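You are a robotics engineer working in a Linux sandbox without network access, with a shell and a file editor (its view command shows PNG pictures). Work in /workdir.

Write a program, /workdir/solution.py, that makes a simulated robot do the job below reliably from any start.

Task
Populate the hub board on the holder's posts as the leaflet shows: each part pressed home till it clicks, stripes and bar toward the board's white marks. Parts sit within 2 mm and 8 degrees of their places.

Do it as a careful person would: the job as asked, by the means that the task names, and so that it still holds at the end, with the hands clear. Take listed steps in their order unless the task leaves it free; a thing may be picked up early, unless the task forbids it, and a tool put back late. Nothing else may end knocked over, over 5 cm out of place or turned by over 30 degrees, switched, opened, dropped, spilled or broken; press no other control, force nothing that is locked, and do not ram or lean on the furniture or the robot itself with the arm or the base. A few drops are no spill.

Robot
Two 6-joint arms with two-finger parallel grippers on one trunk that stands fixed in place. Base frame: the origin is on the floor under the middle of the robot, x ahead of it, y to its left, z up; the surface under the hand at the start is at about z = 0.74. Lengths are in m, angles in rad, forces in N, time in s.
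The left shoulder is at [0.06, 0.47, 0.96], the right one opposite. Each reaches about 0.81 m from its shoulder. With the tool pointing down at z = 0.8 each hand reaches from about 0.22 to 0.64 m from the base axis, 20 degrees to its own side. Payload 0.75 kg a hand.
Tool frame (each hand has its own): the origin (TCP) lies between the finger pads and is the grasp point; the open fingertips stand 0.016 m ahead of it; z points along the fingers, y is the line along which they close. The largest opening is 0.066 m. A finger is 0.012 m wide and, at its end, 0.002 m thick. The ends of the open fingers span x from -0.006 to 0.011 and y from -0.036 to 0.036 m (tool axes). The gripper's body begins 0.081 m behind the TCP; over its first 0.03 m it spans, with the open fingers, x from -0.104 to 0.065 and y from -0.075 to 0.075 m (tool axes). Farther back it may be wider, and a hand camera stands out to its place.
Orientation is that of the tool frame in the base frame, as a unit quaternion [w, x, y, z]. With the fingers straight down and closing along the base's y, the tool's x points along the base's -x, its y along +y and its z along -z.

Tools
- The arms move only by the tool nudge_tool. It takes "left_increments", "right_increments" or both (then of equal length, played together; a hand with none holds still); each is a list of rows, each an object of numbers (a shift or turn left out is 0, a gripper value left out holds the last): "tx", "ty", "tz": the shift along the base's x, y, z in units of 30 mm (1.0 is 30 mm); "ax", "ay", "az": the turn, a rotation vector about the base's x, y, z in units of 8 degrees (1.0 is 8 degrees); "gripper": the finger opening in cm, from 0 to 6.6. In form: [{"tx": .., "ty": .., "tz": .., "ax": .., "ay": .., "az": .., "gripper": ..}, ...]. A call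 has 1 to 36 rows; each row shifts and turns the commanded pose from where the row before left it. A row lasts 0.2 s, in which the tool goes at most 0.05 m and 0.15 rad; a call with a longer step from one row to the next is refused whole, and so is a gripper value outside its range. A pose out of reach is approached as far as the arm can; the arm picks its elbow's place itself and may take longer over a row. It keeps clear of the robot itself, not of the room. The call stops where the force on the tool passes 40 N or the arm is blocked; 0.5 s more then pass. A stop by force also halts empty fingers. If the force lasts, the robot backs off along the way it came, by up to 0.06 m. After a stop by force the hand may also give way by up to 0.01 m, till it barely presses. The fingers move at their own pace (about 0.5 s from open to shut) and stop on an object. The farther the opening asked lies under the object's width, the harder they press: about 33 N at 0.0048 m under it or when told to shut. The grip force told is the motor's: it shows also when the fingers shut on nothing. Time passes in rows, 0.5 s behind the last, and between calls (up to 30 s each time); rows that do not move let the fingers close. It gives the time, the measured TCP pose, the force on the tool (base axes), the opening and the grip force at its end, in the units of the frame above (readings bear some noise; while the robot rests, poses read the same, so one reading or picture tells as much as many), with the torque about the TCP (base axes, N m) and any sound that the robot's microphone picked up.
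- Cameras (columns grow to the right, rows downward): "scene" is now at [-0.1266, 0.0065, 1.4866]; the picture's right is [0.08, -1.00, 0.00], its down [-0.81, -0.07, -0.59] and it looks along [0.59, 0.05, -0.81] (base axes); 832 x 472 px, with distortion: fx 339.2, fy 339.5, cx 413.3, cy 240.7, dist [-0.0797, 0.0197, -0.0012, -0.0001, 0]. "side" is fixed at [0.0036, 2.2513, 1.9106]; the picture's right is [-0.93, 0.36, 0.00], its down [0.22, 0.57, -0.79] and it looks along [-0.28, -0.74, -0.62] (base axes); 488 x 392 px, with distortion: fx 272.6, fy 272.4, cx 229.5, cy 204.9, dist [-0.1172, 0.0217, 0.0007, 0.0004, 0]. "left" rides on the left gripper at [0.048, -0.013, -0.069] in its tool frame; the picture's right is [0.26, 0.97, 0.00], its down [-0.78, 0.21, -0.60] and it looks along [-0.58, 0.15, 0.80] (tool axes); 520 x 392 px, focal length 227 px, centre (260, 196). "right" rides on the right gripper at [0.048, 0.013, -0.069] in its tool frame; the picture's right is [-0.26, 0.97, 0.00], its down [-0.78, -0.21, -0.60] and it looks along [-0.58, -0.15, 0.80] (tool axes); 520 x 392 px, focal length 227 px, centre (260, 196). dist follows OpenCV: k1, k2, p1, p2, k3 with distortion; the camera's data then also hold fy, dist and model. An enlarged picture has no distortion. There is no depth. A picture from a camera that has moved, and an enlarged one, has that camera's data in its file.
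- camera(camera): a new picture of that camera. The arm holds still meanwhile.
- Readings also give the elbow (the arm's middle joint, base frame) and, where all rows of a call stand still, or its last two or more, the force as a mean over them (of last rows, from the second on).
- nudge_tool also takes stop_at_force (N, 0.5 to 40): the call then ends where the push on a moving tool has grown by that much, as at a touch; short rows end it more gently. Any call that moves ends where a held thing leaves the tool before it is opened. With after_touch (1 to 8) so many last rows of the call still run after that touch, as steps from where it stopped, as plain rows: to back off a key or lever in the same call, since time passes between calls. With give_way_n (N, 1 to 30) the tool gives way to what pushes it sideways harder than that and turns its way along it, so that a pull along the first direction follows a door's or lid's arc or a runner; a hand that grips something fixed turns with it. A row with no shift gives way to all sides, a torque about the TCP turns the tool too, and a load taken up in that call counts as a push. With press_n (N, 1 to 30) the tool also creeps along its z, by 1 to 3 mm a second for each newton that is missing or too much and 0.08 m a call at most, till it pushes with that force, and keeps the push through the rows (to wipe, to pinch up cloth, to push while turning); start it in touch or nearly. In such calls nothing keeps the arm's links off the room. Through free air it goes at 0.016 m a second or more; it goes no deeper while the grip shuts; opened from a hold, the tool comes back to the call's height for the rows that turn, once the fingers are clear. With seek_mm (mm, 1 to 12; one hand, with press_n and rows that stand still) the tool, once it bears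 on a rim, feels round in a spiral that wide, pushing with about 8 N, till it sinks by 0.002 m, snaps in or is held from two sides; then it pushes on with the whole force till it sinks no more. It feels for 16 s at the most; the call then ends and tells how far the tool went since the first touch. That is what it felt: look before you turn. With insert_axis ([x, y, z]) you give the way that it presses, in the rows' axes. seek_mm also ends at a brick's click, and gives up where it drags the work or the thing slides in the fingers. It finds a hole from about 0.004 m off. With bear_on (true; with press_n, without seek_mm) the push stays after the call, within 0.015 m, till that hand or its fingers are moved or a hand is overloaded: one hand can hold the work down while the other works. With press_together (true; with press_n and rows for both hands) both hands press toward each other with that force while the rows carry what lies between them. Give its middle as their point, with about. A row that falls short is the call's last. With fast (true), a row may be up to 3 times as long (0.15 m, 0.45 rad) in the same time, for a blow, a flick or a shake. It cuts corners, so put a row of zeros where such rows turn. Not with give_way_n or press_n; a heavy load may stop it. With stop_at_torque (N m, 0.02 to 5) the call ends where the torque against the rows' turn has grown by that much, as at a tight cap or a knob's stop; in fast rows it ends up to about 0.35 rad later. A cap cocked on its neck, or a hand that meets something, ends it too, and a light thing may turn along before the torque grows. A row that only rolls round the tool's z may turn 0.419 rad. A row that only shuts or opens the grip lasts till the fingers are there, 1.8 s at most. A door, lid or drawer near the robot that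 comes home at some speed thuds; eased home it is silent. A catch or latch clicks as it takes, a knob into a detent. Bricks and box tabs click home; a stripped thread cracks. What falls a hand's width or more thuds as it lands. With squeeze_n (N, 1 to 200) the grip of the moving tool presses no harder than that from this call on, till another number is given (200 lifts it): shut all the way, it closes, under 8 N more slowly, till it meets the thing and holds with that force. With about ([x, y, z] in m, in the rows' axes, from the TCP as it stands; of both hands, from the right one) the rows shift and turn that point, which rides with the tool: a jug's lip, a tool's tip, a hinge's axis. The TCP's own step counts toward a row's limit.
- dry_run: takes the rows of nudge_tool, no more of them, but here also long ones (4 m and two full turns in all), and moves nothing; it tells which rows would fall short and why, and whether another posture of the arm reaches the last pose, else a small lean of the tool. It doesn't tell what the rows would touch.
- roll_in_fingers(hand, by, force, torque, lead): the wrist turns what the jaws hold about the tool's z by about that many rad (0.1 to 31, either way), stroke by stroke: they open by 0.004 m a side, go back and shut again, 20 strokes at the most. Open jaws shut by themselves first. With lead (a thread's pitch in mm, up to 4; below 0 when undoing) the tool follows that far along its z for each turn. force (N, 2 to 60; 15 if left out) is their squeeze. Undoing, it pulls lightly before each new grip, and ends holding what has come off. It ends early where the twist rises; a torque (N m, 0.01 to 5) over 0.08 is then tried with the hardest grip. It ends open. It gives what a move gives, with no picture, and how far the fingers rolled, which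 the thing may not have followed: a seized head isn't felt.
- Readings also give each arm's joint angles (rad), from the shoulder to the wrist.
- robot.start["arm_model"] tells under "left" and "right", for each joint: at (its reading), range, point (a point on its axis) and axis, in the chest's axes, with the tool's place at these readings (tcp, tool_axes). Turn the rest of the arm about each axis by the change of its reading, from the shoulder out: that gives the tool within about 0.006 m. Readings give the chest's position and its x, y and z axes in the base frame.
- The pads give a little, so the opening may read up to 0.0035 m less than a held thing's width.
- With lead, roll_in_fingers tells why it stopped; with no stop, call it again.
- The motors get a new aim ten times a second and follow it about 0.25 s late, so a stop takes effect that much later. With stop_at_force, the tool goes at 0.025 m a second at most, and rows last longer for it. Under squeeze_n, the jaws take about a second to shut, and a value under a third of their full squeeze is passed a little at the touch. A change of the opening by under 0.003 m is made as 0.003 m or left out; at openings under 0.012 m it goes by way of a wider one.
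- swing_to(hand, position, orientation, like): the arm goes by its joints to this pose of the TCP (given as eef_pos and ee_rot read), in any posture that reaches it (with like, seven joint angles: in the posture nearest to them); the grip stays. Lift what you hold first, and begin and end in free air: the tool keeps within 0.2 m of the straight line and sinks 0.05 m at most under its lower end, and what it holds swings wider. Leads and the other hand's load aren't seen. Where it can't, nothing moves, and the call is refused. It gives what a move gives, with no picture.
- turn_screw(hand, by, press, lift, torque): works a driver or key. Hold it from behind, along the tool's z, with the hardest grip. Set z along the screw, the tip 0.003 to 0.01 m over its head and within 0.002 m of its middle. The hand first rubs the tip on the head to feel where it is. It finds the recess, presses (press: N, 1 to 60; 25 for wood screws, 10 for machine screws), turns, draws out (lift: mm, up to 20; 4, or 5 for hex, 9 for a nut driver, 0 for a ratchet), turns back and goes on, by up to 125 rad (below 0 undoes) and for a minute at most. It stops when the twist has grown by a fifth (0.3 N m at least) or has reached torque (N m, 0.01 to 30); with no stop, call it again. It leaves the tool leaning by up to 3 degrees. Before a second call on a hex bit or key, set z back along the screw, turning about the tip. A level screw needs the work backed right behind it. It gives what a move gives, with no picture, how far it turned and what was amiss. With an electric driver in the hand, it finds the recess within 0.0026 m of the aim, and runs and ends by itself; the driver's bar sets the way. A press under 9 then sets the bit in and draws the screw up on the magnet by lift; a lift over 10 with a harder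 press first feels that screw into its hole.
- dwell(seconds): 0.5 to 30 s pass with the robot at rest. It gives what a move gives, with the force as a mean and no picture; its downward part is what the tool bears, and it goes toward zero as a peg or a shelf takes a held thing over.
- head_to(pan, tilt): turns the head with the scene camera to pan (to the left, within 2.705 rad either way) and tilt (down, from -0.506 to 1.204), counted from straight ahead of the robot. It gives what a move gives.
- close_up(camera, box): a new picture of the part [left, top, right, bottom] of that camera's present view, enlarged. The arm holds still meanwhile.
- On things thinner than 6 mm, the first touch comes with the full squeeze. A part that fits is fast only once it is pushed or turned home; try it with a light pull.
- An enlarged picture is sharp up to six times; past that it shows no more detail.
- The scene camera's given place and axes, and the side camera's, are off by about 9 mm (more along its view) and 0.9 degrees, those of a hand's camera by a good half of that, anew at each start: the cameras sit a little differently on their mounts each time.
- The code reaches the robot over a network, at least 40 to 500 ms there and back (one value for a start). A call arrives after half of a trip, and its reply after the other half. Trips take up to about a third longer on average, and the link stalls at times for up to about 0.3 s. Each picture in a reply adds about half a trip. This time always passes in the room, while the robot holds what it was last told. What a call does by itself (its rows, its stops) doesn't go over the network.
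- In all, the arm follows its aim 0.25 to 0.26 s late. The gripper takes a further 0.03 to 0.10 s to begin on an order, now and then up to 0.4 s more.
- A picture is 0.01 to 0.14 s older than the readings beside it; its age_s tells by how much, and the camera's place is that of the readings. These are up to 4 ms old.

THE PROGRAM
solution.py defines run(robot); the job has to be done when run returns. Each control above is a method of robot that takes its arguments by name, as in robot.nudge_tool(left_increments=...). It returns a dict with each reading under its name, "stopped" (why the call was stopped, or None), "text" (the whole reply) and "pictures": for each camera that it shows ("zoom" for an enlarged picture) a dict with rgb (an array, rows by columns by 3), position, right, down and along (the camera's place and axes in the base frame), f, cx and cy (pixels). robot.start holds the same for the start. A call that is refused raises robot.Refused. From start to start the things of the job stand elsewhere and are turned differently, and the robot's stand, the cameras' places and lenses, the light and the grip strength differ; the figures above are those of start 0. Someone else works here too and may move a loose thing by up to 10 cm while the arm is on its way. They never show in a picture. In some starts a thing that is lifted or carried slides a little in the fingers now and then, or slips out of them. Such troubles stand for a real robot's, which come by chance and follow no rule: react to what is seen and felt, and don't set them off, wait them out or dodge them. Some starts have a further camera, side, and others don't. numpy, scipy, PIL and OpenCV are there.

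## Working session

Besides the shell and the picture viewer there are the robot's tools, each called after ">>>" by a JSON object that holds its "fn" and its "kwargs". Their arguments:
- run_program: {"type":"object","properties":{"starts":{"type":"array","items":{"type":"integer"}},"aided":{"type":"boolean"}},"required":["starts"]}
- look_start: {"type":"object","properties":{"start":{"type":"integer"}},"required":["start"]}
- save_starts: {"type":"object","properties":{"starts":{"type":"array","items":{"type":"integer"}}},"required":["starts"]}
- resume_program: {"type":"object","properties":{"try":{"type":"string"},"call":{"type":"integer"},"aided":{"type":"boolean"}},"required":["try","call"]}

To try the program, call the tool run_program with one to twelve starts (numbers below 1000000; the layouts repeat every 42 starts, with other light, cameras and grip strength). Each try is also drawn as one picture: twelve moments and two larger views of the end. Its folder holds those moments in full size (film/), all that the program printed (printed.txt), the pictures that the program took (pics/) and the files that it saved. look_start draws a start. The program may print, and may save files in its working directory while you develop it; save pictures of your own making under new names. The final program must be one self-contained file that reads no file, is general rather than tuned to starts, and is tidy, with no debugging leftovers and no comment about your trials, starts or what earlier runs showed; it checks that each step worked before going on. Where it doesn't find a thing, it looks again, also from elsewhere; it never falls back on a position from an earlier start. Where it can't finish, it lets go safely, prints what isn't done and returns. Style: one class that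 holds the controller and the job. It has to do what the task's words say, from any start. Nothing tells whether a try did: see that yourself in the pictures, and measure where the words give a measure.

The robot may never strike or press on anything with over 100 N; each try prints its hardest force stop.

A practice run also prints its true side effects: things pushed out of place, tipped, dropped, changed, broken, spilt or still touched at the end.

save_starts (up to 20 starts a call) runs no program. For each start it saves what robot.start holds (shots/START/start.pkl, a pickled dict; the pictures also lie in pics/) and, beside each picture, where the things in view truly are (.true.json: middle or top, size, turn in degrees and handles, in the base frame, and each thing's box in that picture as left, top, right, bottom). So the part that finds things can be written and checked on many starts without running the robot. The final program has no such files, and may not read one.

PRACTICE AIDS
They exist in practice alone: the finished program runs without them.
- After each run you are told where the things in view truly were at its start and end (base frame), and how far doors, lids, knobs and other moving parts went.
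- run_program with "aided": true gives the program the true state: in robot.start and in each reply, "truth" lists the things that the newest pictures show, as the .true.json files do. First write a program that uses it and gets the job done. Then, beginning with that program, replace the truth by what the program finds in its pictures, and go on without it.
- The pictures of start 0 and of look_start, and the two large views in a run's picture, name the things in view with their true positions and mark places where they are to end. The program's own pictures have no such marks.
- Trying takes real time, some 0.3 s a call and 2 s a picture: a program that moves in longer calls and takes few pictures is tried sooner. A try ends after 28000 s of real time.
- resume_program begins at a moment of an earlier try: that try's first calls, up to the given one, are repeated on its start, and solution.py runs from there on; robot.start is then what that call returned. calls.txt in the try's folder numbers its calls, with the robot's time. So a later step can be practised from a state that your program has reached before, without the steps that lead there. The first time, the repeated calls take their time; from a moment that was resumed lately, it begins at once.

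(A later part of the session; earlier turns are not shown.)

```bash
cd /workdir && cat src/c_vision.py
```

```text
# ---------------------------------------------------------------- pictures
# A picture has rgb, a camera matrix K and the camera's pose. A view is a piece of it, seen square on
# and scaled to mm at a point of interest, with its edge elements.

def project(picture, points):
    p = apply(inverse(picture.camera), points) @ picture.K.T
    return p[..., :2] / p[..., 2:]


def on_plane(picture, pixels, height):
    rays = np.c_[pixels, np.ones(len(pixels))] @ (picture.camera[:3, :3] @ np.linalg.inv(picture.K)).T
    return picture.camera[:3, 3] + rays * (height - picture.camera[2, 3]) / rays[:, 2:]


def warp(picture, matrix, size, rgb=None):
    """The picture resampled by a map from new to old pixels, and where it has content."""
    rgb = picture.rgb.astype(np.float32) if rgb is None else rgb
    image = cv2.warpPerspective(rgb, matrix, size, flags=cv2.INTER_CUBIC | cv2.WARP_INVERSE_MAP,
                                borderMode=cv2.BORDER_REPLICATE)
    inside = cv2.warpPerspective(np.ones(rgb.shape[:2], np.uint8), matrix, size,
                                 flags=cv2.INTER_NEAREST | cv2.WARP_INVERSE_MAP)
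    return np.clip(image, 0, 255), cv2.erode(inside, np.ones((7, 7)))


def from_above(picture, plane, size):
    """A map of the picture on a plane, one pixel to the mm, with the plane's origin in its middle."""
    T = inverse(picture.camera) @ plane @ shift(np.r_[-np.array(size) / 2, 0])
    return warp(picture, picture.K @ T[:3, [0, 1, 3]], size)


def colour_match(rgb, colour):
    """From 1 where pixels have this colour to -1 where they do not."""
    r, g, b = np.moveaxis(rgb, -1, 0)
    total = r + g + b + 30
    value = {'red': lambda: np.minimum((r - g) / total - .17, .1 - (g - b) / total) / .04,
             'copper': lambda: np.minimum((r - g) / total - .12, (g - b) / total - .05) / .04,
             'blue': lambda: ((b - g) / total - .22) / .06,
             'mat': lambda: ((b - r) / total - .07) / .04,
             'yellow': lambda: np.minimum((g - b) / total - .15, (r - g) / total + .03) / .04,
             'green': lambda: ((g - np.maximum(r, b)) / total - .04) / .04,
             'black': lambda: np.log(330 / total) / .3}[colour]()
    return np.clip(value, -1, 1)


def view_of(picture, point, half=22., doubt=.4):
    """The view of what lies within half of a point; doubt tells how far its aim may be off."""
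    centre, n = picture.camera[:3, 3], 352
    camera, distance, pitch = frame(point - centre, picture.camera[:3, 0], centre), norm(point - centre), 2 * half / n
    K = np.array([[distance / pitch, 0, n / 2 - .5], [0, distance / pitch, n / 2 - .5], [0, 0, 1]])
    density, rgb = picture.K[0, 0] / K[0, 0], picture.rgb.astype(np.float32)
    if density > 1.2:
        rgb = cv2.GaussianBlur(rgb, (0, 0), .45 * density)
    image, inside = warp(picture, picture.K @ (inverse(picture.camera) @ camera)[:3, :3] @ np.linalg.inv(K), (n, n), rgb)
    blur = max(1., 1 / density)
    smooth = cv2.GaussianBlur(np.sqrt(image + 8), (0, 0), .9 * blur)
    gx, gy = (cv2.Sobel(smooth, -1, a, 1 - a) / 8 for a in (1, 0))
    xx, yy, xy = (gx * gx).sum(2), (gy * gy).sum(2), (gx * gy).sum(2)
    slope = np.sqrt(np.hypot(xx - yy, 2 * xy))
    row, column = np.nonzero((slope > .03 / blur) & (inside > 0))
    normal = direction(.5 * np.arctan2(2 * xy, xx - yy)[row, column])[:, :2]
    far_before, before, peak, after, far_after = (
        map_coordinates(slope, [row + o * normal[:, 1], column + o * normal[:, 0]], order=1)
        for o in (-3.5 * blur, -1, 0, 1, 3.5 * blur))
    sharp = (peak - np.minimum(far_before, far_after)) * blur
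    keep = (peak > before) & (peak >= after) & (sharp > max(.05, 3 * np.median(slope) * blur)) & (sharp > .45 * peak * blur)
    offset = (before - after) / (2 * (before + after - 2 * peak) - 1e-9)
    points = (np.c_[column, row] + offset[:, None] * normal - n / 2 + .5) * pitch
    return Record(camera=camera, distance=distance, half=half, pitch=pitch, image=image.astype(np.uint8), inside=inside,
                  points=np.vstack([points[keep], (999, 999)]), normals=np.vstack([normal[keep], (1, 0)]),
                  strength=np.r_[np.sqrt(np.minimum(sharp[keep] / .25, 1)), 0], trees={}, doubt=doubt,
                  screens=placed(inverse(camera), picture.screens))


def sample(view, layer, uv):
    index = np.clip(((uv + view.half) / view.pitch).astype(int), 0, len(layer) - 1)
    return layer[index[..., 1], index[..., 0]]


def in_view(view, points):
    seen = apply(inverse(view.camera), points)
    return seen[..., :2] / seen[..., 2:] * view.distance


def within(corners, points, margin):
    """Whether points of a plane lie in the hull of some corners, widened by a margin."""
    sides = ConvexHull(corners).equations
    return (points @ sides[:, :2].T + sides[:, 2]).max(1) < margin


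def busyness(view, points):
    """The length of the edges round each point, as far as they do not all run the same way."""
    weight = np.exp(-cdist(in_view(view, points), view.points, 'sqeuclidean') / 72) * view.strength * view.pitch
    return weight.sum(1) - np.abs(weight @ (view.normals @ [1, 1j]) ** 2)


def in_sight(view, uv):
    return (np.abs(uv).max(-1) < view.half) * sample(view, view.inside, uv)


def nearest_edge(view, uv, normals, scale):
    """Distance to, and index of, the view's nearest edge element of like direction."""
    def key(p, n):
        return np.concatenate([p, scale * (n[..., :1] ** 2 - n[..., 1:] ** 2), 2 * scale * n[..., :1] * n[..., 1:]], -1)
    if scale not in view.trees:
        view.trees[scale] = cKDTree(key(view.points, view.normals))
    distance, index = view.trees[scale].query(key(uv, normals), distance_upper_bound=2 * scale)
    return np.minimum(distance, 99), np.minimum(index, len(view.points) - 1)


def behind_solids(solids, points, rays):
    """Whether the rays from these points run into one of a model's solids."""
    hidden, skin = np.zeros(points.shape[:-1], bool), .12
    rays = np.where(np.abs(rays) < 1e-6, 1e-6, rays)
    for x, y, bottom, top, a, b in solids:
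        p = points - np.float32([x, y, (bottom + top) / 2])
        halves = {2: (top - bottom) / 2, 0: a, 1: b} if b else {2: (top - bottom) / 2}
        spans = [(-p[..., i] / rays[..., i], (half - skin) / np.abs(rays[..., i])) for i, half in halves.items()]
        if not b:
            flat = (rays[..., :2] ** 2).sum(-1)
            middle = -(p * rays)[..., :2].sum(-1) / flat
            square = middle ** 2 - ((p[..., :2] ** 2).sum(-1) - (a - skin) ** 2) / flat
            spans.append((middle, np.sign(square) * np.sqrt(np.abs(square))))
        hidden |= np.min([m + w for m, w in spans], 0) > np.maximum(np.max([m - w for m, w in spans], 0), 0)
    return hidden


def behind_screens(screens, eye, points, skin=.25):
    """Whether points are hidden from an eye by a convex screen such as a finger."""
    rays = (points - eye).astype(np.float32)
    hidden = np.zeros(rays.shape[:-1], bool)
    for normals, offsets in screens:
        slope = rays @ normals.T.astype(np.float32)
        cut = (offsets - skin - eye @ normals.T).astype(np.float32) / np.where(np.abs(slope) < 1e-6, 1e-6, slope)
        hidden |= np.minimum(np.where(slope > 0, cut, 9).min(-1), .994) > np.where(slope < 0, cut, 0).max(-1)
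    return hidden


def draw(model, T, view):
    """Places, normals, visible weights and camera coordinates of a model's edges at the poses T."""
    edges, local = model.edges, (inverse(view.camera) @ T).astype(np.float32)
    rays = inverse(local)[:, None, :3, 3].astype(np.float32) - edges[:, :3]
    points = edges[:, :3] + edges[:, 6:7] * unit(np.cross(edges[:, 3:6], rays))
    seen = points @ local[:, :3, :3].transpose(0, 2, 1) + local[:, None, :3, 3]
    tangent = edges[:, 3:6] @ local[:, :3, :3].transpose(0, 2, 1)
    uv = seen[..., :2] / seen[..., 2:]
    along = tangent[..., :2] - uv * tangent[..., 2:]
    hidden = behind_solids(model.solids, points, rays) | behind_screens(view.screens, ORIGIN, seen)
    weight = edges[:, 7] * norm(along) * ~hidden
    facing = (unit(edges[model.plain:, :3] * [1, 1, 0]) * unit(rays[:, model.plain:])).sum(-1)
    weight[:, model.plain:] *= np.clip(3 * facing - .6, 0, 1)
    return uv * view.distance, unit(along)[..., ::-1] * [-1, 1], weight, seen


def repeated(uv, normals, weight, seen):
    """Which of the drawn edge elements lie on nearer ones, so that they tell nothing more."""
    i, j = cKDTree(uv).query_pairs(.9, output_type='ndarray').T
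    same = ((weight[i] * weight[j] > 0) & (np.abs(seen[i, 2] - seen[j, 2]) > 2)
            & (np.abs(((uv[i] - uv[j]) * normals[i]).sum(1)) < .3) & (np.abs((normals[i] * normals[j]).sum(1)) > .95))
    return np.isin(np.arange(len(uv)), np.where(seen[i, 2] > seen[j, 2], i, j)[same])


def paint_score(model, T, views):
    """How well the model's patches of colour agree with the views; white and dim count against the first patch."""
    score = np.zeros(len(T))
    for view in views:
        local, base = inverse(view.camera) @ T, None
        for colour, weight, patch in model.paint:
            seen, normals = apply(local, patch[:, :3]), patch[:, 3:] @ local[:, :3, :3].transpose(0, 2, 1)
            uv = seen[..., :2] / seen[..., 2:] * view.distance
            facing = np.maximum(-(normals * unit(seen)).sum(-1) - .2, 0)
            facing = facing * in_sight(view, uv) * ~behind_screens(view.screens, ORIGIN, seen, -.4)
            rgb = sample(view, view.image, uv).astype(float)
            level = np.log(rgb.min(-1) + 10)
            if base is None:
                match, base = colour_match(rgb, colour), ((facing * level).sum(1) + 1.2) / (facing.sum(1) + .3)
            else:
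                match = np.clip((level - base[:, None] - .45) / .3, -1, 1)
                match = match if colour == 'white' else -2 * np.maximum(match, 0)
            score += weight * (facing * match).sum(1) / np.maximum(facing.sum(1), .15 * len(patch))
    return score


def refine(model, T, views, widths=(1, 1, .6, .6, .35, .35, .2, .2), doubt=None):
    """Draw the poses T onto the views' edges; doubt is their covariance (turn, then shift).

    The results come best first, each with its score and the share of its edges that were found.
    """
    start, T, n = T, T.copy(), 6 + 2 * len(views)
    prior = np.diag(np.r_[np.zeros(6), np.repeat([(.15 / view.doubt) ** 2 for view in views], 2)])
    prior = np.tile(prior, (len(T), 1, 1))
    if doubt is not None:
        prior[:, :6, :6] = .15 ** 2 * np.linalg.inv(doubt)
    state = np.zeros((len(T), n))
    for width in np.multiply(widths, max(views[0].pitch / .15, 1)):
        middle = apply(T, model.middle)
        state[:, :6] = np.c_[twist(T @ inverse(start)), middle - apply(start, model.middle)]
        A, b = prior + np.diag([20.] * 3 + [.5] * (n - 3)), -(prior @ state[..., None])[..., 0]
        found, total, matches = 0, 0, []
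        for i, view in enumerate(views):
            uv, normals, weight, seen = draw(model, T, view)
            uv = uv + state[:, None, 6 + 2 * i:8 + 2 * i]
            weight = weight * in_sight(view, uv)
            distance, index, use = np.full(weight.shape, 99.), np.zeros(weight.shape, int), weight > 0
            distance[use], index[use] = nearest_edge(view, uv[use], normals[use], max(1.5 * width, .4))
            pull = np.exp(-.5 * (distance / width) ** 2) * view.strength[index] * weight
            across = np.concatenate([normals, -(normals * uv).sum(-1, keepdims=True) / view.distance], -1)
            across = across * view.distance / seen[..., 2:] @ view.camera[:3, :3].T
            J = np.zeros(weight.shape + (n,))
            J[..., :3], J[..., 3:6] = np.cross(apply(view.camera, seen) - middle[:, None], across), across
            J[..., 6 + 2 * i:8 + 2 * i] = normals
            A += (J * pull[..., None]).transpose(0, 2, 1) @ J
            b += np.einsum('hn,hnj->hj', pull * ((view.points[index] - uv) * normals).sum(-1), J)
            found, total = found + pull.sum(1), total + weight.sum(1)
            matches.append((pull - .25 * weight, uv, normals, weight, seen))
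        step = np.linalg.solve(A, b[..., None])[..., 0]
        T, state = shift(step[:, 3:6]) @ about(turn(step[:, :3]), middle) @ T, state + step
    score = np.sum([[gain @ ~repeated(*drawn) for gain, *drawn in zip(*match)] for match in matches], 0)
    score += paint_score(model, T, views) - 20 * np.einsum('hi,hij,hj->h', state, prior, state)
    return [Record(pose=T[i], score=score[i], share=found[i] / (total[i] + 1e-6), length=total[i])
            for i in np.argsort(-score)]


def search(model, T, views, reach, cell=.75, keep=16):
    """The most promising of the poses T, each shifted by up to reach to where it fits best."""
    k = int(np.ceil(reach / cell))
    steps = np.stack(grid(*[np.arange(-k, k + 1)] * 3), -1)
    steps = steps[norm(steps) <= k]
    scores = -.1 * norm(steps).astype(np.float32)
    for view in views:
        n = int(2 * view.half / cell)
        uv = np.stack(np.meshgrid(*[(np.arange(n) + .5) * cell - view.half] * 2), -1)
        shape, turns = (8, n, n, 2), direction(np.arange(8) * np.pi / 8)[:, None, None, :2]
        distance, index = nearest_edge(view, np.broadcast_to(uv, shape), np.broadcast_to(turns, shape), cell * 4 / 3)
        field = (np.exp(-.5 * (distance / cell) ** 2) * view.strength[index] - .3) * in_sight(view, uv)
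        field = np.pad(field.astype(np.float32), ((0, 0), (k, k), (k, k)))
        windows = np.lib.stride_tricks.sliding_window_view(field, (2 * k + 1,) * 2, (1, 2)).reshape(8 * n * n, -1)
        uv, normals, weight, _ = draw(model, T, view)
        i, j = np.nonzero(weight * (np.abs(uv).max(-1) < view.half))
        x, y = np.clip(((uv[i, j] + view.half) / cell).astype(int), 0, n - 1).T
        way = np.round(np.arctan2(normals[i, j, 1], normals[i, j, 0]) * 8 / np.pi).astype(int) % 8
        template = sparse.csr_matrix((weight[i, j].astype(np.float32), (i, (way * n + y) * n + x)), (len(T), 8 * n * n))
        x, y = np.round(steps @ view.camera[:3, :2]).astype(int).T + k
        scores = scores + (template @ windows)[:, y * (2 * k + 1) + x]
    T = shift(steps[scores.argmax(1)] * cell) @ T
    chosen = []
    for i in np.argsort(-scores.max(1) - paint_score(model, T, views))[:40 * keep]:
        if len(chosen) < keep and all(np.sum(T[i, :3, :3] * T[j, :3, :3]) < 2.92 for j in chosen):
            chosen.append(i)
    return T[chosen]


def register(view, model, T, reach):
    """The shift of a view, across its line of sight, by which a model shows in it; and the edge length found."""
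    uv, normals, weight, _ = (a[0] for a in draw(model, T[None], view))
    use = weight * in_sight(view, uv) > 0
    uv, normals, weight = uv[use], normals[use], weight[use]
    cell = max(.25, reach / 7)
    steps = np.stack(grid(*[np.arange(-reach, reach + .01, cell)] * 2), -1)[:, None]
    distance, index = nearest_edge(view, uv + steps, np.broadcast_to(normals, (len(steps),) + uv.shape), 2 * cell)
    offset = steps[np.argmax(np.exp(-.5 * (distance / cell) ** 2) * view.strength[index] @ weight), 0]
    for width in (cell, cell / 2, cell / 2, .15 + cell / 9, .1 + cell / 9):
        distance, index = nearest_edge(view, uv + offset, normals, max(2 * width, .4))
        pull = np.exp(-.5 * (distance / width) ** 2) * view.strength[index] * weight
        error = ((view.points[index] - uv - offset) * normals).sum(1)
        offset = offset + np.linalg.solve(normals.T * pull @ normals + .2 * np.eye(2), normals.T @ (pull * error))
    return view.camera[:3, :2] @ offset, np.linalg.eigvalsh(normals.T * pull @ normals)[0]


def track(model, T, views, reach, doubt):
    """The fit next to a pose, which first slides, as level as may be, to where the views show it."""
    seen = np.cumsum([register(view, model, T, reach)[0] for view in views], 0)
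    across = np.cumsum([view.camera[:3, :2] @ view.camera[:3, :2].T for view in views], 0) + np.diag([0, 0, .01])
    return refine(model, shift([*np.linalg.solve(across, seen[..., None])[..., 0], ORIGIN]) @ T, views, doubt=doubt)[0]


def identify(views, point, kinds, leaning):
    """The best fit of a part of one of these kinds that lies, or may also lean, near a point."""
    fits = [Record(score=-np.inf, share=0)]
    for kind in kinds:
        colour, model, T = PARTS[kind].colour, part_model(kind), resting_attitudes(kind)
        if not colour or max((colour_match(view.image.astype(float), colour) > 0).mean() for view in views) > .003:
            if leaning:
                T = np.concatenate([T, pose(Rotation.random(1500, random_state=0).as_matrix())])
            fit = refine(model, search(model, shift(point - middle_of(kind, T)) @ T, views, 9), views)[0]
            if fit.share > .44:
                T = search(model, shift(middle_of(kind, fit.pose) - middle_of(kind, T)) @ T, views, 6, keep=8)
                fit = refine(model, np.concatenate([T, lookalikes(kind, fit.pose)]), views)[0]
            fits.append(Record(kind=kind, pose=fit.pose, score=fit.score / len(views), share=fit.share))
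    return max(fits, key=lambda fit: fit.score)


def dark_spots(picture, radius):
    level = np.log(picture.rgb.astype(np.float32).sum(2) + 20)
    level = cv2.GaussianBlur(level, (0, 0), max(.7, .45 * radius))
    disc = cv2.getStructuringElement(cv2.MORPH_ELLIPSE, (2 * int(2 * radius) + 3,) * 2)
    depth = cv2.morphologyEx(level, cv2.MORPH_CLOSE, disc) - level
    floor = np.maximum(3 * cv2.blur(depth, (int(16 * radius) + 1,) * 2), .22)
    y, x = np.add(np.nonzero(((depth == cv2.dilate(depth, np.ones((3, 3)))) & (depth > floor))[3:-3, 3:-3]), 3)
    sides = ((depth[y, x - 1], depth[y, x + 1]), (depth[y - 1, x], depth[y + 1, x]))
    return np.c_[x, y] + np.stack([(a - b) / (2 * (a + b - 2 * depth[y, x]) - 1e-6) for a, b in sides], -1)


def find_holes(picture, holes, plate):
    """The camera's pose in the frame of a plate that lies roughly as given, from its pattern of holes."""
    local = Record(camera=inverse(plate) @ picture.camera, K=picture.K)
    spots = dark_spots(picture, .7 * picture.K[0, 0] / inverse(local.camera)[2, 3])
    flat = on_plane(local, spots, 0)[:, :2]
    flat, guesses, best = flat[norm(flat) < 110], [], None
    if len(flat) < 12:
        return None
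    for angle, scale in product(np.radians(np.arange(-9, 10, 1.5)), np.arange(.82, 1.19, .03)):
        pattern = scale * apply(spin(EZ, angle), holes)
        steps = (flat[:, None] - pattern[:, :2]).reshape(-1, 2)
        cells = (steps[np.abs(steps).max(1) < 40] // 2 + 20).astype(int) @ [40, 1]
        votes = cv2.blur(np.bincount(cells, minlength=1600).reshape(40, 40).astype(np.float32), (2, 2))
        peaks = (votes * (votes == cv2.dilate(votes, np.ones((9, 9))))).ravel()
        guesses += [(peaks[i], pattern + np.r_[2 * np.array(divmod(i, 40)) - 40, 0]) for i in np.argsort(-peaks)[:3]]
    tree, seen_from = cKDTree(spots), inverse(local.camera)
    for _, pattern in sorted(guesses, key=lambda guess: -guess[0])[:60]:
        uv, r, t = project(local, pattern), twist(seen_from)[:, None], seen_from[:3, 3:].copy()
        for gate in (7, 5, 4, 3, 2, 1.2, 1.2):
            distance, index = tree.query(uv)
            near = distance < gate
            if near.sum() < 12:
                break
            _, r, t = cv2.solvePnP(holes[near], spots[index[near]], picture.K, None, r, t, True)
            uv = cv2.projectPoints(holes, r, t, picture.K, None)[0][:, 0]
        else:
            score = np.exp(-2 * distance ** 2).sum()
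            if score > (best.score if best else .6 * len(holes)):
                best = Record(score=score, camera=inverse(shift(t[:, 0]) @ turn(r[:, 0])), centre=holes[near].mean(0))
    return best


def find_corners(picture, colour, size, near, extent=(800, 640)):
    """The corners of a rectangle of this colour and size that lies in the plane of the pose near, or None."""
    image, inside = from_above(picture, near, extent)
    mask = cv2.morphologyEx(((colour_match(image, colour) > 0) * inside).astype(np.uint8), cv2.MORPH_OPEN, np.ones((3, 3)))
    mask, found = cv2.morphologyEx(mask, cv2.MORPH_CLOSE, np.ones((5, 5))), []
    for contour in cv2.findContours(mask, cv2.RETR_EXTERNAL, cv2.CHAIN_APPROX_NONE)[0]:
        centre, sides, angle = cv2.minAreaRect(contour)
        quarters = round(angle / 90)
        sides = np.roll(sides, quarters)
        misfit = np.abs(sides / size - 1).max()
        if misfit < .13:
            found.append((misfit, shift([*centre, 0]) @ spin(EZ, np.radians(angle - 90 * quarters)), sides, contour[:, 0]))
    if not found:
        return None
    _, T, sides, contour = min(found, key=lambda plate: plate[0])
    points, lines = apply(inverse(T), np.c_[contour, 0 * contour[:, 0]])[:, :2], []
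    for axis, sign in ((1, -1), (0, 1), (1, 1), (0, -1)):
        along, out = points[:, 1 - axis], sign * points[:, axis]
        slope, level = grid(np.linspace(-.06, .06, 41), sides[axis] / 2 - np.arange(0, 14, .5))
        best = np.argmax(np.exp(-(out - level[:, None] - slope[:, None] * along) ** 2).sum(1))
        lines.append(np.r_[np.roll([sign, -slope[best]], axis), -level[best] - .5])
    corners = np.cross(np.roll(lines, 1, 0), lines)
    return apply(near @ shift(np.r_[-np.array(extent) / 2, 0]) @ T, corners / corners[:, 2:] - EZ)


def plate_pose(corners):
    return frame(EZ, corners[1] + corners[2] - corners[0] - corners[3], corners.mean(0))


def camera_by_corners(picture, seen, true):
    """The pose from which a picture was taken, given where it seems to show some corners and where they are."""
    start = inverse(picture.camera)
    _, r, t = cv2.solvePnP(true, project(picture, seen), picture.K, None, twist(start)[:, None], start[:3, 3:].copy(), True)
    return inverse(shift(t[:, 0]) @ turn(r[:, 0]))


def find_clutter(picture, mat, size):
    """The outlines of large things that lie on the table beside the mat."""
    image, inside = from_above(picture, mat, size)
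    u, v = np.abs(np.meshgrid(*[np.arange(n) - n / 2 for n in size]))
    beside = (inside > 0) & (u > MAT_SIZE[0] / 2 + 8) & (v < 215)
    level = np.log(cv2.GaussianBlur(image, (0, 0), 2) + 15)
    level -= np.median(level[beside & (u < MAT_SIZE[0] / 2 + 70)], 0)
    mask = (beside & (np.ptp(level, axis=2) > .35)).astype(np.uint8)
    mask = cv2.morphologyEx(cv2.morphologyEx(mask, cv2.MORPH_OPEN, np.ones((7, 7))), cv2.MORPH_CLOSE, np.ones((5, 5)))
    contours = [c[:, 0] for c in cv2.findContours(mask, cv2.RETR_EXTERNAL, cv2.CHAIN_APPROX_SIMPLE)[0] if cv2.contourArea(c) > 1500]
    return [apply(mat, np.c_[c - np.array(size) / 2, 0 * c[:, 0]]) for c in contours]


def shades(picture, plane, size):
    """A map of a picture on a plane, in logarithms and with its colours stressed; and where it has content."""
    image, inside = from_above(picture, plane, size)
    level = np.log(cv2.GaussianBlur(image, (0, 0), .8) + 15)
    return level + 1.5 * (level - level.mean(2, keepdims=True)), inside


def odd_spots(picture, plane, size):
    """A map of how much each place on a plane differs from the lines of background that run through it."""
    level, inside = shades(picture, plane, size)
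    odd = np.min([norm(level - median_filter(level, shape)) for shape in ((51, 1, 1), (1, 51, 1))], 0)
    return cv2.GaussianBlur(np.minimum(odd, .5) * inside, (0, 0), 2.5)


def changed_spots(before, after, plane, size):
    """A map of how much each place on a plane differs between two pictures from the same camera."""
    change = cv2.GaussianBlur(shades(after, plane, size)[0] - shades(before, plane, size)[0], (0, 0), 1.2)
    return cv2.GaussianBlur(np.minimum(norm(change), .5), (0, 0), 2.5)
```

```bash
cd /workdir && cat src/d_plan.py; cat src/b_kit.py
```

```text
# ---------------------------------------------------------------- room for the hands
# A relief is a map of the height of whatever stands on the table, one cell to the mm.

RELIEF_CORNER, RELIEF_SIZE = np.array([100, -560]), (800, 1120)
FINGER_ROOM = ((3., 0, 5.), (4., 1, 2.), (6., 2, .5), (9., 3, 0.))      # travel of the fingers, margin, cost
TIP_CLEARANCE = .85


def footprint(T, size):
    return apply(T, np.array([(-1, -1, 0), (1, -1, 0), (1, 1, 0), (-1, 1, 0)]) * np.r_[size[:2], 0] / 2)


def raise_relief(relief, points, height):
    cells = cv2.convexHull(np.round((points[:, :2] - RELIEF_CORNER)[:, ::-1]).astype(np.int32))
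    x, y, w, h = cv2.boundingRect(np.clip(cells, 0, np.array(RELIEF_SIZE[::-1], np.int32) - 1))
    patch = cv2.fillConvexPoly(np.zeros((h, w), np.float32), cells - np.int32([x, y]), float(height))
    np.maximum(relief[y:y + h, x:x + w], patch, out=relief[y:y + h, x:x + w])


def widened(relief, radius):
    return cv2.dilate(relief, cv2.getStructuringElement(cv2.MORPH_ELLIPSE, (2 * radius + 1,) * 2))


def height_at(relief, points):
    x, y = (np.clip((points[..., i] - RELIEF_CORNER[i] + .5).astype(int), 0, RELIEF_SIZE[i] - 1) for i in (0, 1))
    return relief[x, y]


def headroom(relief, T, points):
    """How far points that ride with each of the poses stay above the relief."""
    points = apply(T.astype(np.float32), points.astype(np.float32))
    return (points[..., 2] - height_at(relief, points)).min(-1)


# ---------------------------------------------------------------- holds
# A hold is a part's pose in the tool's frame. A set of holds has, for each, the width between the fingers and a cost.

def hold_set(holds, width, cost):
    return Record(hold=holds, width=np.broadcast_to(width, len(holds)), cost=np.broadcast_to(cost, len(holds)))


def subset(holds, index):
    return Record(**{name: values[index] for name, values in vars(holds).items()})


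def joined(sets):
    return Record(**{name: np.concatenate([vars(one)[name] for one in sets]) for name in vars(sets[0])})


def with_cost(holds, cost, **fields):
    """Those holds whose cost stays finite with this added."""
    holds = Record(**{**vars(holds), **fields, 'cost': holds.cost + cost})
    return subset(holds, holds.cost < np.inf)


def with_slant(holds):
    """The holds, also slanted to either side by as much as the fingers toe in; that adds some reach."""
    return joined([with_cost(holds, 12 * abs(angle), hold=about(spin(EX, angle), TIP) @ holds.hold)
                   for angle in (0, -FLARE_INNER, FLARE_INNER)])


def width_in(kind, holds):
    """The width of a part between the fingers."""
    return np.round(2 * np.ptp(apply(holds, hull_points(kind))[..., 1], axis=-1)) / 2


def squared(kind, holds):
    """The holds with the part's sides laid flat on the pads, where they nearly are."""
    across = holds[:, 1, :3]
    side = unit(across * [1, 1, 0]) * (np.abs(across[:, 2:]) < .24) if PARTS[kind].round else np.trunc(1.03 * across)
    return about(turn(np.cross((holds[:, :3, :3] @ side[..., None])[..., 0], EY)), middle_of(kind, holds)) @ holds


def bite(kind, holds):
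    """The area of a part that the pads surely cover, and how far its middle lies beside the part's axis."""
    part, steps = PARTS[kind], np.linspace(-.43, .43, 7)
    core = np.array(part.size) * ((0, 0, 1) if part.round else {'chip': (1, 1, .5), 'crystal': (.8, .6, 1)}.get(kind, 1))
    points = np.unique(np.stack(grid(steps, steps, np.linspace(-.95, -.05, 10)), -1) * core, axis=0) + part.size[2] * EZ
    x, _, z = np.moveaxis(apply(holds.astype(np.float32), points.astype(np.float32)), -1, 0)
    back = TIP_END - z
    inside = np.min([back, x - TIP_LOW + FLARE_LOW * back, TIP_HIGH + FLARE_HIGH * back - x], 0)
    weight = np.clip((inside - 1) / 2 if part.round else (inside - .3) / 1.2, 0, 1)
    across = np.cross(holds[:, 1, :3], EZ)
    area = weight.mean(1) * core[2] * np.maximum(np.abs(across) @ core, 4)
    return area, np.abs((weight @ points * across).sum(1)) / (weight.sum(1) + 1e-6)


def bite_cost(kind, holds):
    area = bite(kind, holds)[0]
    return np.where(area > 4, 20 / (area + 1e-6), np.inf)


@lru_cache(None)
def hold_family(kind, quarter):
    """The holds that squeeze a part along its x axis (quarter 0) or along its y axis (quarter 1)."""
    size = PARTS[kind].size
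    low = CHIP_SPACER if kind == 'chip' else 0
    pitch, across, depth = grid(np.radians(np.arange(-180, 180, 10)), np.arange(-7.5, 8, 1.5), np.linspace(-.6, 1.2, 13))
    extent = np.maximum(np.abs(np.sin(pitch)) * size[1 - quarter] + np.abs(np.cos(pitch)) * (size[2] - low), 4.5) / 2
    holds = inverse(frame(-EZ, EY, (size[2] + low) / 2 * EZ) @ spin(EZ, -quarter * np.pi / 2) @ spin(EY, pitch)
                    @ shift(np.outer(across, EX) + np.outer(depth * extent, EZ) - TIP))
    return with_cost(hold_set(holds, size[quarter], 0.), bite_cost(kind, holds), aside=bite(kind, holds)[1])


def one_hold(kind, hold):
    area, aside = bite(kind, hold[None])
    return with_cost(hold_set(hold[None], width_in(kind, hold), 0.), 20 / (area + 2), aside=aside)


def square_holds(kind, angles, keep=lambda holds: slice(None)):
    """The holds that squeeze a part along directions at these angles from its x axis."""
    sets = []
    for angle in angles:
        quarter = 0 if PARTS[kind].round else round(angle / (np.pi / 2)) % 2
        family = hold_family(kind, quarter)
        family = subset(family, keep(family))
        family.hold = family.hold @ spin(EZ, quarter * np.pi / 2 - angle)
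        sets.append(family)
    return joined(sets)


def squeeze_angles(kind, count=24):
    count = count if PARTS[kind].round else 4
    return np.arange(count) * 2 * np.pi / count


def pressing_cost(holds):
    """What it costs that a part is held at a slant, or beside its axis, when it is pressed home."""
    slant = np.arccos(np.clip(-holds.hold[:, 2, 2], -1, 1))
    return np.where(slant < 1.2, (holds.aside / 2.2) ** 2 + 25 * np.maximum(slant - .7, 0) ** 2, np.inf)


def wobbly(kind, width):
    """Whether a part is held by rounded ends, between which a hard grip makes it roll over."""
    return (kind == 'crystal') & (width > 7)


@lru_cache(None)
def upright_holds(kind):
    """The holds from above that suit pressing a part home."""
    holds = square_holds(kind, squeeze_angles(kind), lambda holds: (holds.aside < 2.2) & (holds.hold[:, 2, 2] < -.55) & (
        np.arange(len(holds.cost)) % (3 if PARTS[kind].round else 1) == 0))
    return with_slant(holds) if kind == 'chip' else holds


def picking_holds(kind, T):
    """The square holds by which a part at this pose can be taken from above."""
    angles = squeeze_angles(kind, 12)
    if PARTS[kind].round and abs(T[2, 2]) < .95:
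        angles = np.arctan2(T[2, 1], T[2, 0]) + np.array([-1, 1]) * np.pi / 2
    holds = square_holds(kind, angles)
    tools = T @ inverse(holds.hold)
    holds = with_cost(holds, np.where((tools[:, 2, 2] < -.45) & (np.abs(tools[:, 2, 1]) < .6), 4 * tools[:, 2, 1] ** 2, np.inf))
    return with_slant(holds) if kind == 'chip' else holds


def level_tools(headings, pitches):
    """Orientations of the tool with the fingers side by side, leaning by each pitch toward each heading."""
    angle, pitch = grid(headings, pitches)
    return spin(EZ, angle) @ frame(-EZ, -EX) @ spin(EY, pitch)


def board_holds():
    """The holds across the board's two headers."""
    tools = level_tools((0, np.pi), np.radians(np.arange(-65, 66, 5)))
    places = np.r_[CHIP_SEAT, 2.6] + np.outer(np.abs(tools[:, 2, 0]) * (TIP_HIGH - TIP_LOW) / 2, EZ)
    return with_slant(hold_set(inverse(shift(places) @ tools @ shift(-TIP)), 2 * HEADER_OFFSET + HEADER_SIZE[1], 0.))


def crossing_cost(hold, width, others):
    """What it costs one hand to take a part by each of the other holds while the second has this hold of it."""
    T = hold @ inverse(others.hold)
    balls = BALLS[2:, :3], BALLS[2:, 3]
    room = np.where(T[:, 2, 2] < .2, gap_between(balls, (apply(T, balls[0]), balls[1])) - 5, -1)
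    for other_width in np.unique(others.width):
        live = np.flatnonzero((others.width == other_width) & (room > 0))
        for D, a, b in ((T[live], width, other_width), (inverse(T[live]), other_width, width)):
            skin = apply(D.astype(np.float32), finger_skin(b - 1, 7.).astype(np.float32))
            room[live] = np.minimum(room[live], distance_to(finger_solids(a - 1, 7.), skin).min(-1))
    return np.where(room > .9, 3 * np.maximum(1 - room / 3.5, 0) ** 2, np.inf)


def hold_guesses(kind, gap):
    """Holds, centred between the fingertips, that agree with the opening that the fingers came to."""
    pitch, angle = grid(np.radians(np.arange(0, 360, 6)), squeeze_angles(kind, 18))
    holds = shift(TIP) @ inverse(spin(EZ, angle) @ frame(-EZ, EY, PARTS[kind].size[2] / 2 * EZ) @ spin(EY, pitch))
    misfit = np.abs(width_in(kind, holds) - 1 - gap)
    return holds[misfit < misfit.min() + 1.5]


# ---------------------------------------------------------------- the kit

TABLE, MAT_TOP, FOAM_TOP, HOLDER_TOP, BOARD_ON_RISERS, BOARD_ON_POSTS = 740., 750., 757.8, 753., 765.6, 768.4
SAFE_HEIGHT = 800.          # the hand's outline stays above this while it swings
MAT_SIZE, FOAM_SIZE, HOLDER_SIZE, BOARD_SIZE = (440, 300), (112, 116), (150, 140), (120, 110)
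BOARD_START, HOLDER_PLACE = (-150, 75), (0, 30)
RISER_SIZE, RISER_PLACES = (12, 84), ((-178, 75), (-122, 75))
FOAM_PLACE = {'left foam': (-150, -72), 'right foam': (150, -40)}
FOAM_SEATS = {'left foam': 'fuse usb fuse host fuse small_cap usb small_cap fuse',
              'right foam': 'fuse coil usb jack chip small_cap small_cap usb fuse'}
POSTS = np.array([(u, v, 0.) for u in (-55, 55) for v in (-50, 50)])
HEADER_SIZE, HEADER_OFFSET, CHIP_SEAT = (21.4, 3., 8.5), 7.62, (0, 40)


def pair(x):
    return [(-x, 0), (x, 0)]


# size: the body; pins and fine: places of the long and the short pins; hole: radii of a long pin and its hole;
# outline: what the board prints round the seat; turns: how many ways round the part may sit.
PARTS = {name: Record(**{'round': False, 'fine': [], 'turns': 1, 'colour': None, **data}) for name, data in dict(
    chip=dict(size=(22, 19, 4.1), pins=[(2.54 * (i - 3.5), s * HEADER_OFFSET) for i in range(8) for s in (-1, 1)],
              hole=(.34, .5), outline=(23.8, 20.8), colour='green'),
    crystal=dict(size=(10.3, 4, 13), pins=pair(2.44), hole=(.37, .65), outline=(12.6, 5.9), turns=2),
    fuse=dict(size=(8.4, 4, 8.55), pins=pair(2.54), hole=(.38, .65), outline=(9.9, 5.8), turns=2, colour='red'),
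    small_cap=dict(size=(7.8, 7.8, 12.25), pins=pair(1.75), hole=(.35, .65), outline=(5.7,), round=True, colour='blue'),
    coil=dict(size=(12, 12, 14), pins=pair(3.75), hole=(.42, .65), outline=(6.75,), round=True, turns=2,
              colour='copper'),
    large_cap=dict(size=(12.2, 12.2, 20.3), pins=pair(2.5), hole=(.4, .65), outline=(7.95,), round=True,
                   colour='black'),
    jack=dict(size=(10.05, 10, 14.1), pins=pair(3.2) + [(0, 3.2)], hole=(.68, .9), outline=(11.5, 11.4),
              colour='black'),
    host=dict(size=(12, 10.9, 15.55), pins=pair(5.4), fine=list(product((-1.25, 1.25), (1.2, 3.4))),
              hole=(.64, .9), outline=(13.4, 12.3)),
    usb=dict(size=(14.25, 6.2, 14.5), pins=pair(6.5), fine=[(x, 2) for x in (-3.5, -1, 1, 3.5)],
             hole=(.55, .9), outline=(15.4, 7.3)),
).items()}
KEYED = ('jack', 'host', 'usb')
PIN_LENGTH, FINE_LENGTH, CHIP_PIN_LENGTH, CHIP_SPACER = 4.35, 3.5, 5.5, 2.5

COLUMNS = (-42, -14, 14, 42)
STEPS = [[('chip', *CHIP_SEAT), ('crystal', 0, 16)],
         [('fuse', u, -23) for u in COLUMNS],
         [('small_cap', u, -4) for u in COLUMNS],
         [('coil', 30, 17), ('large_cap', -30, 17)],
         [('jack', 37, 41), ('host', -37, 41)],
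         [('usb', u, -42) for u in COLUMNS]]
SEATS = [seat for step in STEPS for seat in step]


def pin_length(kind):
    return CHIP_PIN_LENGTH if kind == 'chip' else PIN_LENGTH


def seat_pose(seat):
    """Where a part sits when it is home, in the board's frame."""
    kind, u, v = seat
    return shift([u, v, HEADER_SIZE[2] if kind == 'chip' else 0])


def hole_pattern(seats):
    return np.array([(u + x, v + y, 0) for kind, u, v in seats for x, y in PARTS[kind].pins + PARTS[kind].fine])


HOLES = {name: hole_pattern([(kind, 40 * (i % 3 - 1), 42 * (1 - i // 3)) for i, kind in enumerate(kinds.split())])
         for name, kinds in FOAM_SEATS.items()}
HOLES['board on risers'] = HOLES['board'] = hole_pattern(SEATS[1:])

# ---------------------------------------------------------------- edge models
# An edge element is a row: place (3), tangent (3), radius if it is the limb of a rounded shape, weight.


def line(a, b, weight=1., limb=0., step=1.2):
    a, b = np.array(a, float), np.array(b, float)
    n = max(1, round(norm(b - a) / step))
    along = (np.arange(n) + .5) / n
    return np.c_[a + along[:, None] * (b - a), np.tile([*unit(b - a), limb, weight * norm(b - a) / n], (n, 1))]


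def limbs(a, b, radius, weight=1.):
    return np.vstack([line(a, b, weight, side * radius, 1.) for side in (-1, 1)])


def ring(radius, centre, weight=1., arc=(0, 2 * np.pi), step=1.2):
    length = radius * (arc[1] - arc[0])
    n = max(round(length / step), round(1.3 * (arc[1] - arc[0])))
    angle = arc[0] + (np.arange(n) + .5) * (arc[1] - arc[0]) / n
    return np.c_[centre + radius * direction(angle), direction(angle + np.pi / 2),
                 np.tile([0, weight * length / n], (n, 1))]


def rectangle(size, centre, weight=1., step=1.4):
    corners = [centre + np.array([i * size[0], j * size[1], 0]) / 2 for i, j in ((-1, -1), (1, -1), (1, 1), (-1, 1))]
    return np.vstack([line(corners[i - 1], corners[i], weight, step=step) for i in range(4)])


def box(size, foot=ORIGIN, weight=1., bevel=0.):
    corners = np.stack(grid((-1, 1), (-1, 1), (-1, 1)), -1) * (np.array(size) / 2 - bevel) + foot + size[2] / 2 * EZ
    ends = [(corners[i], corners[i | bit]) for i in range(8) for bit in (1, 2, 4) if not i & bit]
    return np.vstack([limbs(a, b, bevel, weight) if bevel else line(a, b, weight, step=1.4) for a, b in ends])


def pin_edges(places, radius, length, weight):
    edges = np.vstack([limbs((x, y, .4 - length), (x, y, -.3), radius, weight) for x, y in places])
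    edges[:, 6] *= np.clip((edges[:, 2] + length) / 2.2 + .25, 0, 1)
    return edges


def block(size, foot=ORIGIN):
    """An upright box as a solid: x, y, bottom, top, half width, half depth (0 for a cylinder)."""
    return foot[0], foot[1], foot[2], foot[2] + size[2], size[0] / 2, size[1] / 2


def edge_model(edges, solids=(), middle=ORIGIN, paint=(), stripe=()):
    """Edges that the solids can hide; those of a stripe, printed round the z axis, also fade toward the limb."""
    return Record(edges=np.vstack([*edges, *stripe]).astype(np.float32), plain=sum(map(len, edges)), solids=solids,
                  middle=np.array(middle, float), paint=paint)


def sleeve(radius, angles, heights):
    """Points on a cylinder, each with its normal."""
    angle, z = grid(angles, heights)
    return np.c_[radius * direction(angle) + np.outer(z, EZ), direction(angle)]


def faces(size, foot=ORIGIN):
    """Points on a box, each with its normal."""
    a, b = grid((-.6, 0, .6), (-.6, 0, .6))
    return np.vstack([np.c_[(side * n + np.outer(a, np.roll(n, 1)) + np.outer(b, np.roll(n, 2)) + EZ) * size / 2 + foot,
                            np.tile(side * n, (len(a), 1))] for n in np.eye(3) for side in (-1, 1)])


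@lru_cache(None)
def part_model(kind):
    """Edges, solids and patches of colour (colour, weight, points with normals) of a part."""
    part = PARTS[kind]
    (width, depth, height), radius = part.size, part.size[0] / 2
    edges = [pin_edges(part.pins, part.hole[0], pin_length(kind), {'chip': .4, 'coil': 2.5}.get(kind, 1.5))]
    solids, paint, stripe, circle = [block(part.size)], [], [], np.arange(12) * np.pi / 6
    if part.fine:
        edges += [pin_edges(part.fine, .31, FINE_LENGTH, 1.5), rectangle(part.size, (height - 8.8) * EZ, .3)]
    if kind == 'chip':
        card, feet = (width, depth, height - CHIP_SPACER), [s * HEADER_OFFSET * EY for s in (-1, 1)]
        blocks = [(card, CHIP_SPACER * EZ), ((9.9, 3.9, 1.6), np.array([.9, 0, height]))]
        blocks += [((20.3, 2.54, CHIP_SPACER), foot) for foot in feet]
        edges += [box(*piece, weight) for piece, weight in zip(blocks, (1, .4, .6, .6))]
        edges += [rectangle((3.2, 11.2), np.array([-9, 0, height]))]
        solids = [block(*piece) for piece in blocks]
        bar = np.array([(-9, y, height, 0, 0, 1) for y in np.linspace(-4, 4, 9)])
        paint = [('green', 8, faces((width - 3, depth, card[2]), CHIP_SPACER * EZ)), ('white', 25, bar), ('dim', 25, bar * [-1, 1, 1, 1, 1, 1])]
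    elif kind == 'crystal':
        x = (width - depth) / 2
        for r, z, weight in ((2., height, 1), (2.35, 0, 1), (2.35, .8, .5)):
            edges += [line((-x, s * r, z), (x, s * r, z), weight) for s in (-1, 1)]
            edges += [ring(r, (s * x, 0, z), weight, (-s * np.pi / 2, (2 - s) * np.pi / 2)) for s in (-1, 1)]
        edges += [limbs((s * x, 0, .8), (s * x, 0, height), 2.) for s in (-1, 1)]
        solids = [(0, 0, 0, height, x + .2, 2.)] + [(s * x, 0, 0, height, 2., 0) for s in (-1, 1)]
    elif kind == 'coil':
        flanges = ((0, 2.5), (height - 2.5, height))
        edges += [ring(radius, z * EZ) for z in np.ravel(flanges)] + [limbs(a * EZ, b * EZ, radius) for a, b in flanges]
        edges += [limbs(2.5 * EZ, (height - 2.5) * EZ, 5.65, .5)]
        solids = [(0, 0, a, b, radius, 0) for a, b in flanges] + [(0, 0, 0, height, 5.65, 0)]
        paint = [('copper', 20, sleeve(5.65, circle, (4, 6, 8, 10)))]
    elif part.round:
        half, low, high, disc = .6, 2.5 + radius / 10, height - .65, radius - .7
        chord = np.array([.18, np.sqrt(1 - .18 ** 2), 0]) * disc + height * EZ
        edges += [limbs(2.5 * EZ, (height - .5) * EZ, radius), limbs(.5 * EZ, 1.3 * EZ, radius), ring(radius - .35, .1 * EZ),
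                  ring(radius - .15, 2.3 * EZ, .5), ring(radius - .2, (height - .3) * EZ, .7),
                  ring(disc, height * EZ, 1, (1.4, 2 * np.pi - 1.4)), line(chord, chord * [1, -1, 1], 4)]
        stripe = [ring(radius, z * EZ, 1, (-half, half)) for z in (low, high)]
        stripe += [line(radius * direction(a) + low * EZ, radius * direction(a) + high * EZ, .6) for a in (-half, half)]
        solids, levels = [(0, 0, .3, height - .1, radius - .2, 0)], np.linspace(low + 1, high - 1, 5)
        paint = [(part.colour, 20, sleeve(radius, circle[2:-1], levels)),
                 ('white', 15, sleeve(radius, (-.35, 0, .35), levels)),
                 ('dim', 15, sleeve(radius, np.pi + np.array([-.35, 0, .35]), levels))]
    elif kind == 'fuse':
        edges += [box(part.size, bevel=.4)]
        solids = [block((width, depth - .5, height - .5), .25 * EZ), block((width - .5, depth, height - .5), .25 * EZ),
                  block((width - .5, depth - .5, height))]
        paint = [('red', 20, faces(part.size))]
    elif kind == 'jack':
        edges += [box(part.size), ring(3., height * EZ, .6)]
        edges += [line((x, depth / 2 + .15, 1), (x, depth / 2 + .15, height), 1.3) for x in (-1.5, 1.5)]
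        pins = np.array([(x, y, -z, 0, 0, -1) for x, y in part.pins for z in (.5, 1.2, 1.9)])
        paint = [('black', 15, faces(part.size)), ('white', 25, pins), ('dim', 8, pins[-3:] * [1, -1, 1, 1, 1, 1])]
    else:
        edges += [box(part.size)]
    return edge_model(edges, solids, (height - pin_length(kind)) / 2 * EZ, paint, stripe)


@lru_cache(None)
def board_model(filled=()):
    """The board's print and headers, with the parts that fill these seats standing in the way."""
    feet = [np.r_[CHIP_SEAT, 0] + s * HEADER_OFFSET * EY for s in (-1, 1)]
    edges = [box(HEADER_SIZE, foot, .7) for foot in feet] + [ring(4., post, .5) for post in POSTS]
    edges += [rectangle(BOARD_SIZE, ORIGIN, .2, 2.)]
    for kind, u, v in SEATS:
        part, centre = PARTS[kind], np.array([u, v, 0.])
        for size in (np.array(part.outline) + margin * len(part.outline) for margin in (-.2, .2)):
            edges += [rectangle(size, centre, .4) if len(size) == 2 else ring(size[0], centre, .4, step=1.5)]
        if kind != 'chip':
            for places, r, weight in ((part.pins, part.hole[1], 1), (part.fine, .5, .3)):
                for x, y in places:
                    edges += [ring(r, centre + (x, y, 0), 2), ring(r + .6, centre + (x, y, 0), weight)]
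    solids = [block(HEADER_SIZE, foot) for foot in feet]
    for seat in filled:
        x, y, low, high, a, b = block(PARTS[seat[0]].size, seat_pose(seat)[:3, 3] - .3 * EZ)
        solids.append((x, y, low, high, a, 0 if PARTS[seat[0]].round else b))
    return edge_model(edges, solids)


def finger_model(gap):
    edges, corners = [], ((0, 0), (1, 0), (1, 1), (0, 1))
    for side, i in product((-1, 1), range(4)):
        end = finger_point(side, gap, *corners[i], 0.)
        edges += [line(finger_point(side, gap, *corners[i - 1], 0.), end, 1.5, step=.9),
                  line(end, finger_point(side, gap, *corners[i], 16.), .7)]
    return edge_model(edges, middle=TIP)


@lru_cache(None)
def holder_model():
    thickness = HOLDER_TOP - MAT_TOP
    return edge_model([box((*HOLDER_SIZE, thickness), -thickness * EZ)], [block((*HOLDER_SIZE, thickness), -thickness * EZ)])


@lru_cache(None)
def hull_points(kind):
    """Points whose hull is the part."""
    points = [(x, y, -pin_length(kind)) for x, y in PARTS[kind].pins]
    for x, y, bottom, top, a, b in part_model(kind).solids:
        rim = np.stack(grid((-a, a), (-b, b), [0]), -1) if b else a * direction(np.arange(24) * np.pi / 12)
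        points += [*(rim + (x, y, bottom)), *(rim + (x, y, top))]
    return np.array(points)


def middle_of(kind, T):
    return apply(T, part_model(kind).middle)


def lookalikes(kind, T):
    """The poses, this one among them, in which a part's body fills about the same room."""
    size, turns = np.array(PARTS[kind].size), Rotation.create_group('O').as_matrix()
    return T @ about(pose(turns[np.abs(np.abs(turns) @ size - size).max(1) < 1.3]), size[2] / 2 * EZ)


def resting_faces(kind):
    """The directions, in a part's frame, that can point up while it rests."""
    if kind == 'chip':
        return np.array([EZ, -EZ, EY, -EY, EX, -EX])
    count = 18 if PARTS[kind].round else 4
    return np.vstack([direction(np.arange(count) * 2 * np.pi / count), -EZ, EZ])


@lru_cache(None)
def resting_attitudes(kind):
    up = resting_faces(kind)
    return (spin(EZ, np.arange(45) * 2 * np.pi / 45)[:, None] @ inverse(frame(up, np.roll(up, 1, 1) + .01))).reshape(-1, 4, 4)


def levelling(kind, T):
    """The rotation vectors that would lay a part, at each of these poses, on the nearest face."""
    up, faces = T[..., 2, :3], resting_faces(kind)
    face = faces[np.argmax(up @ faces.T, -1)]
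    if PARTS[kind].round:
        face = np.where(face[..., 2:] == 0, unit(up * [1, 1, 0]), face)
    return np.cross((T[..., :3, :3] @ face[..., None])[..., 0], EZ)
```

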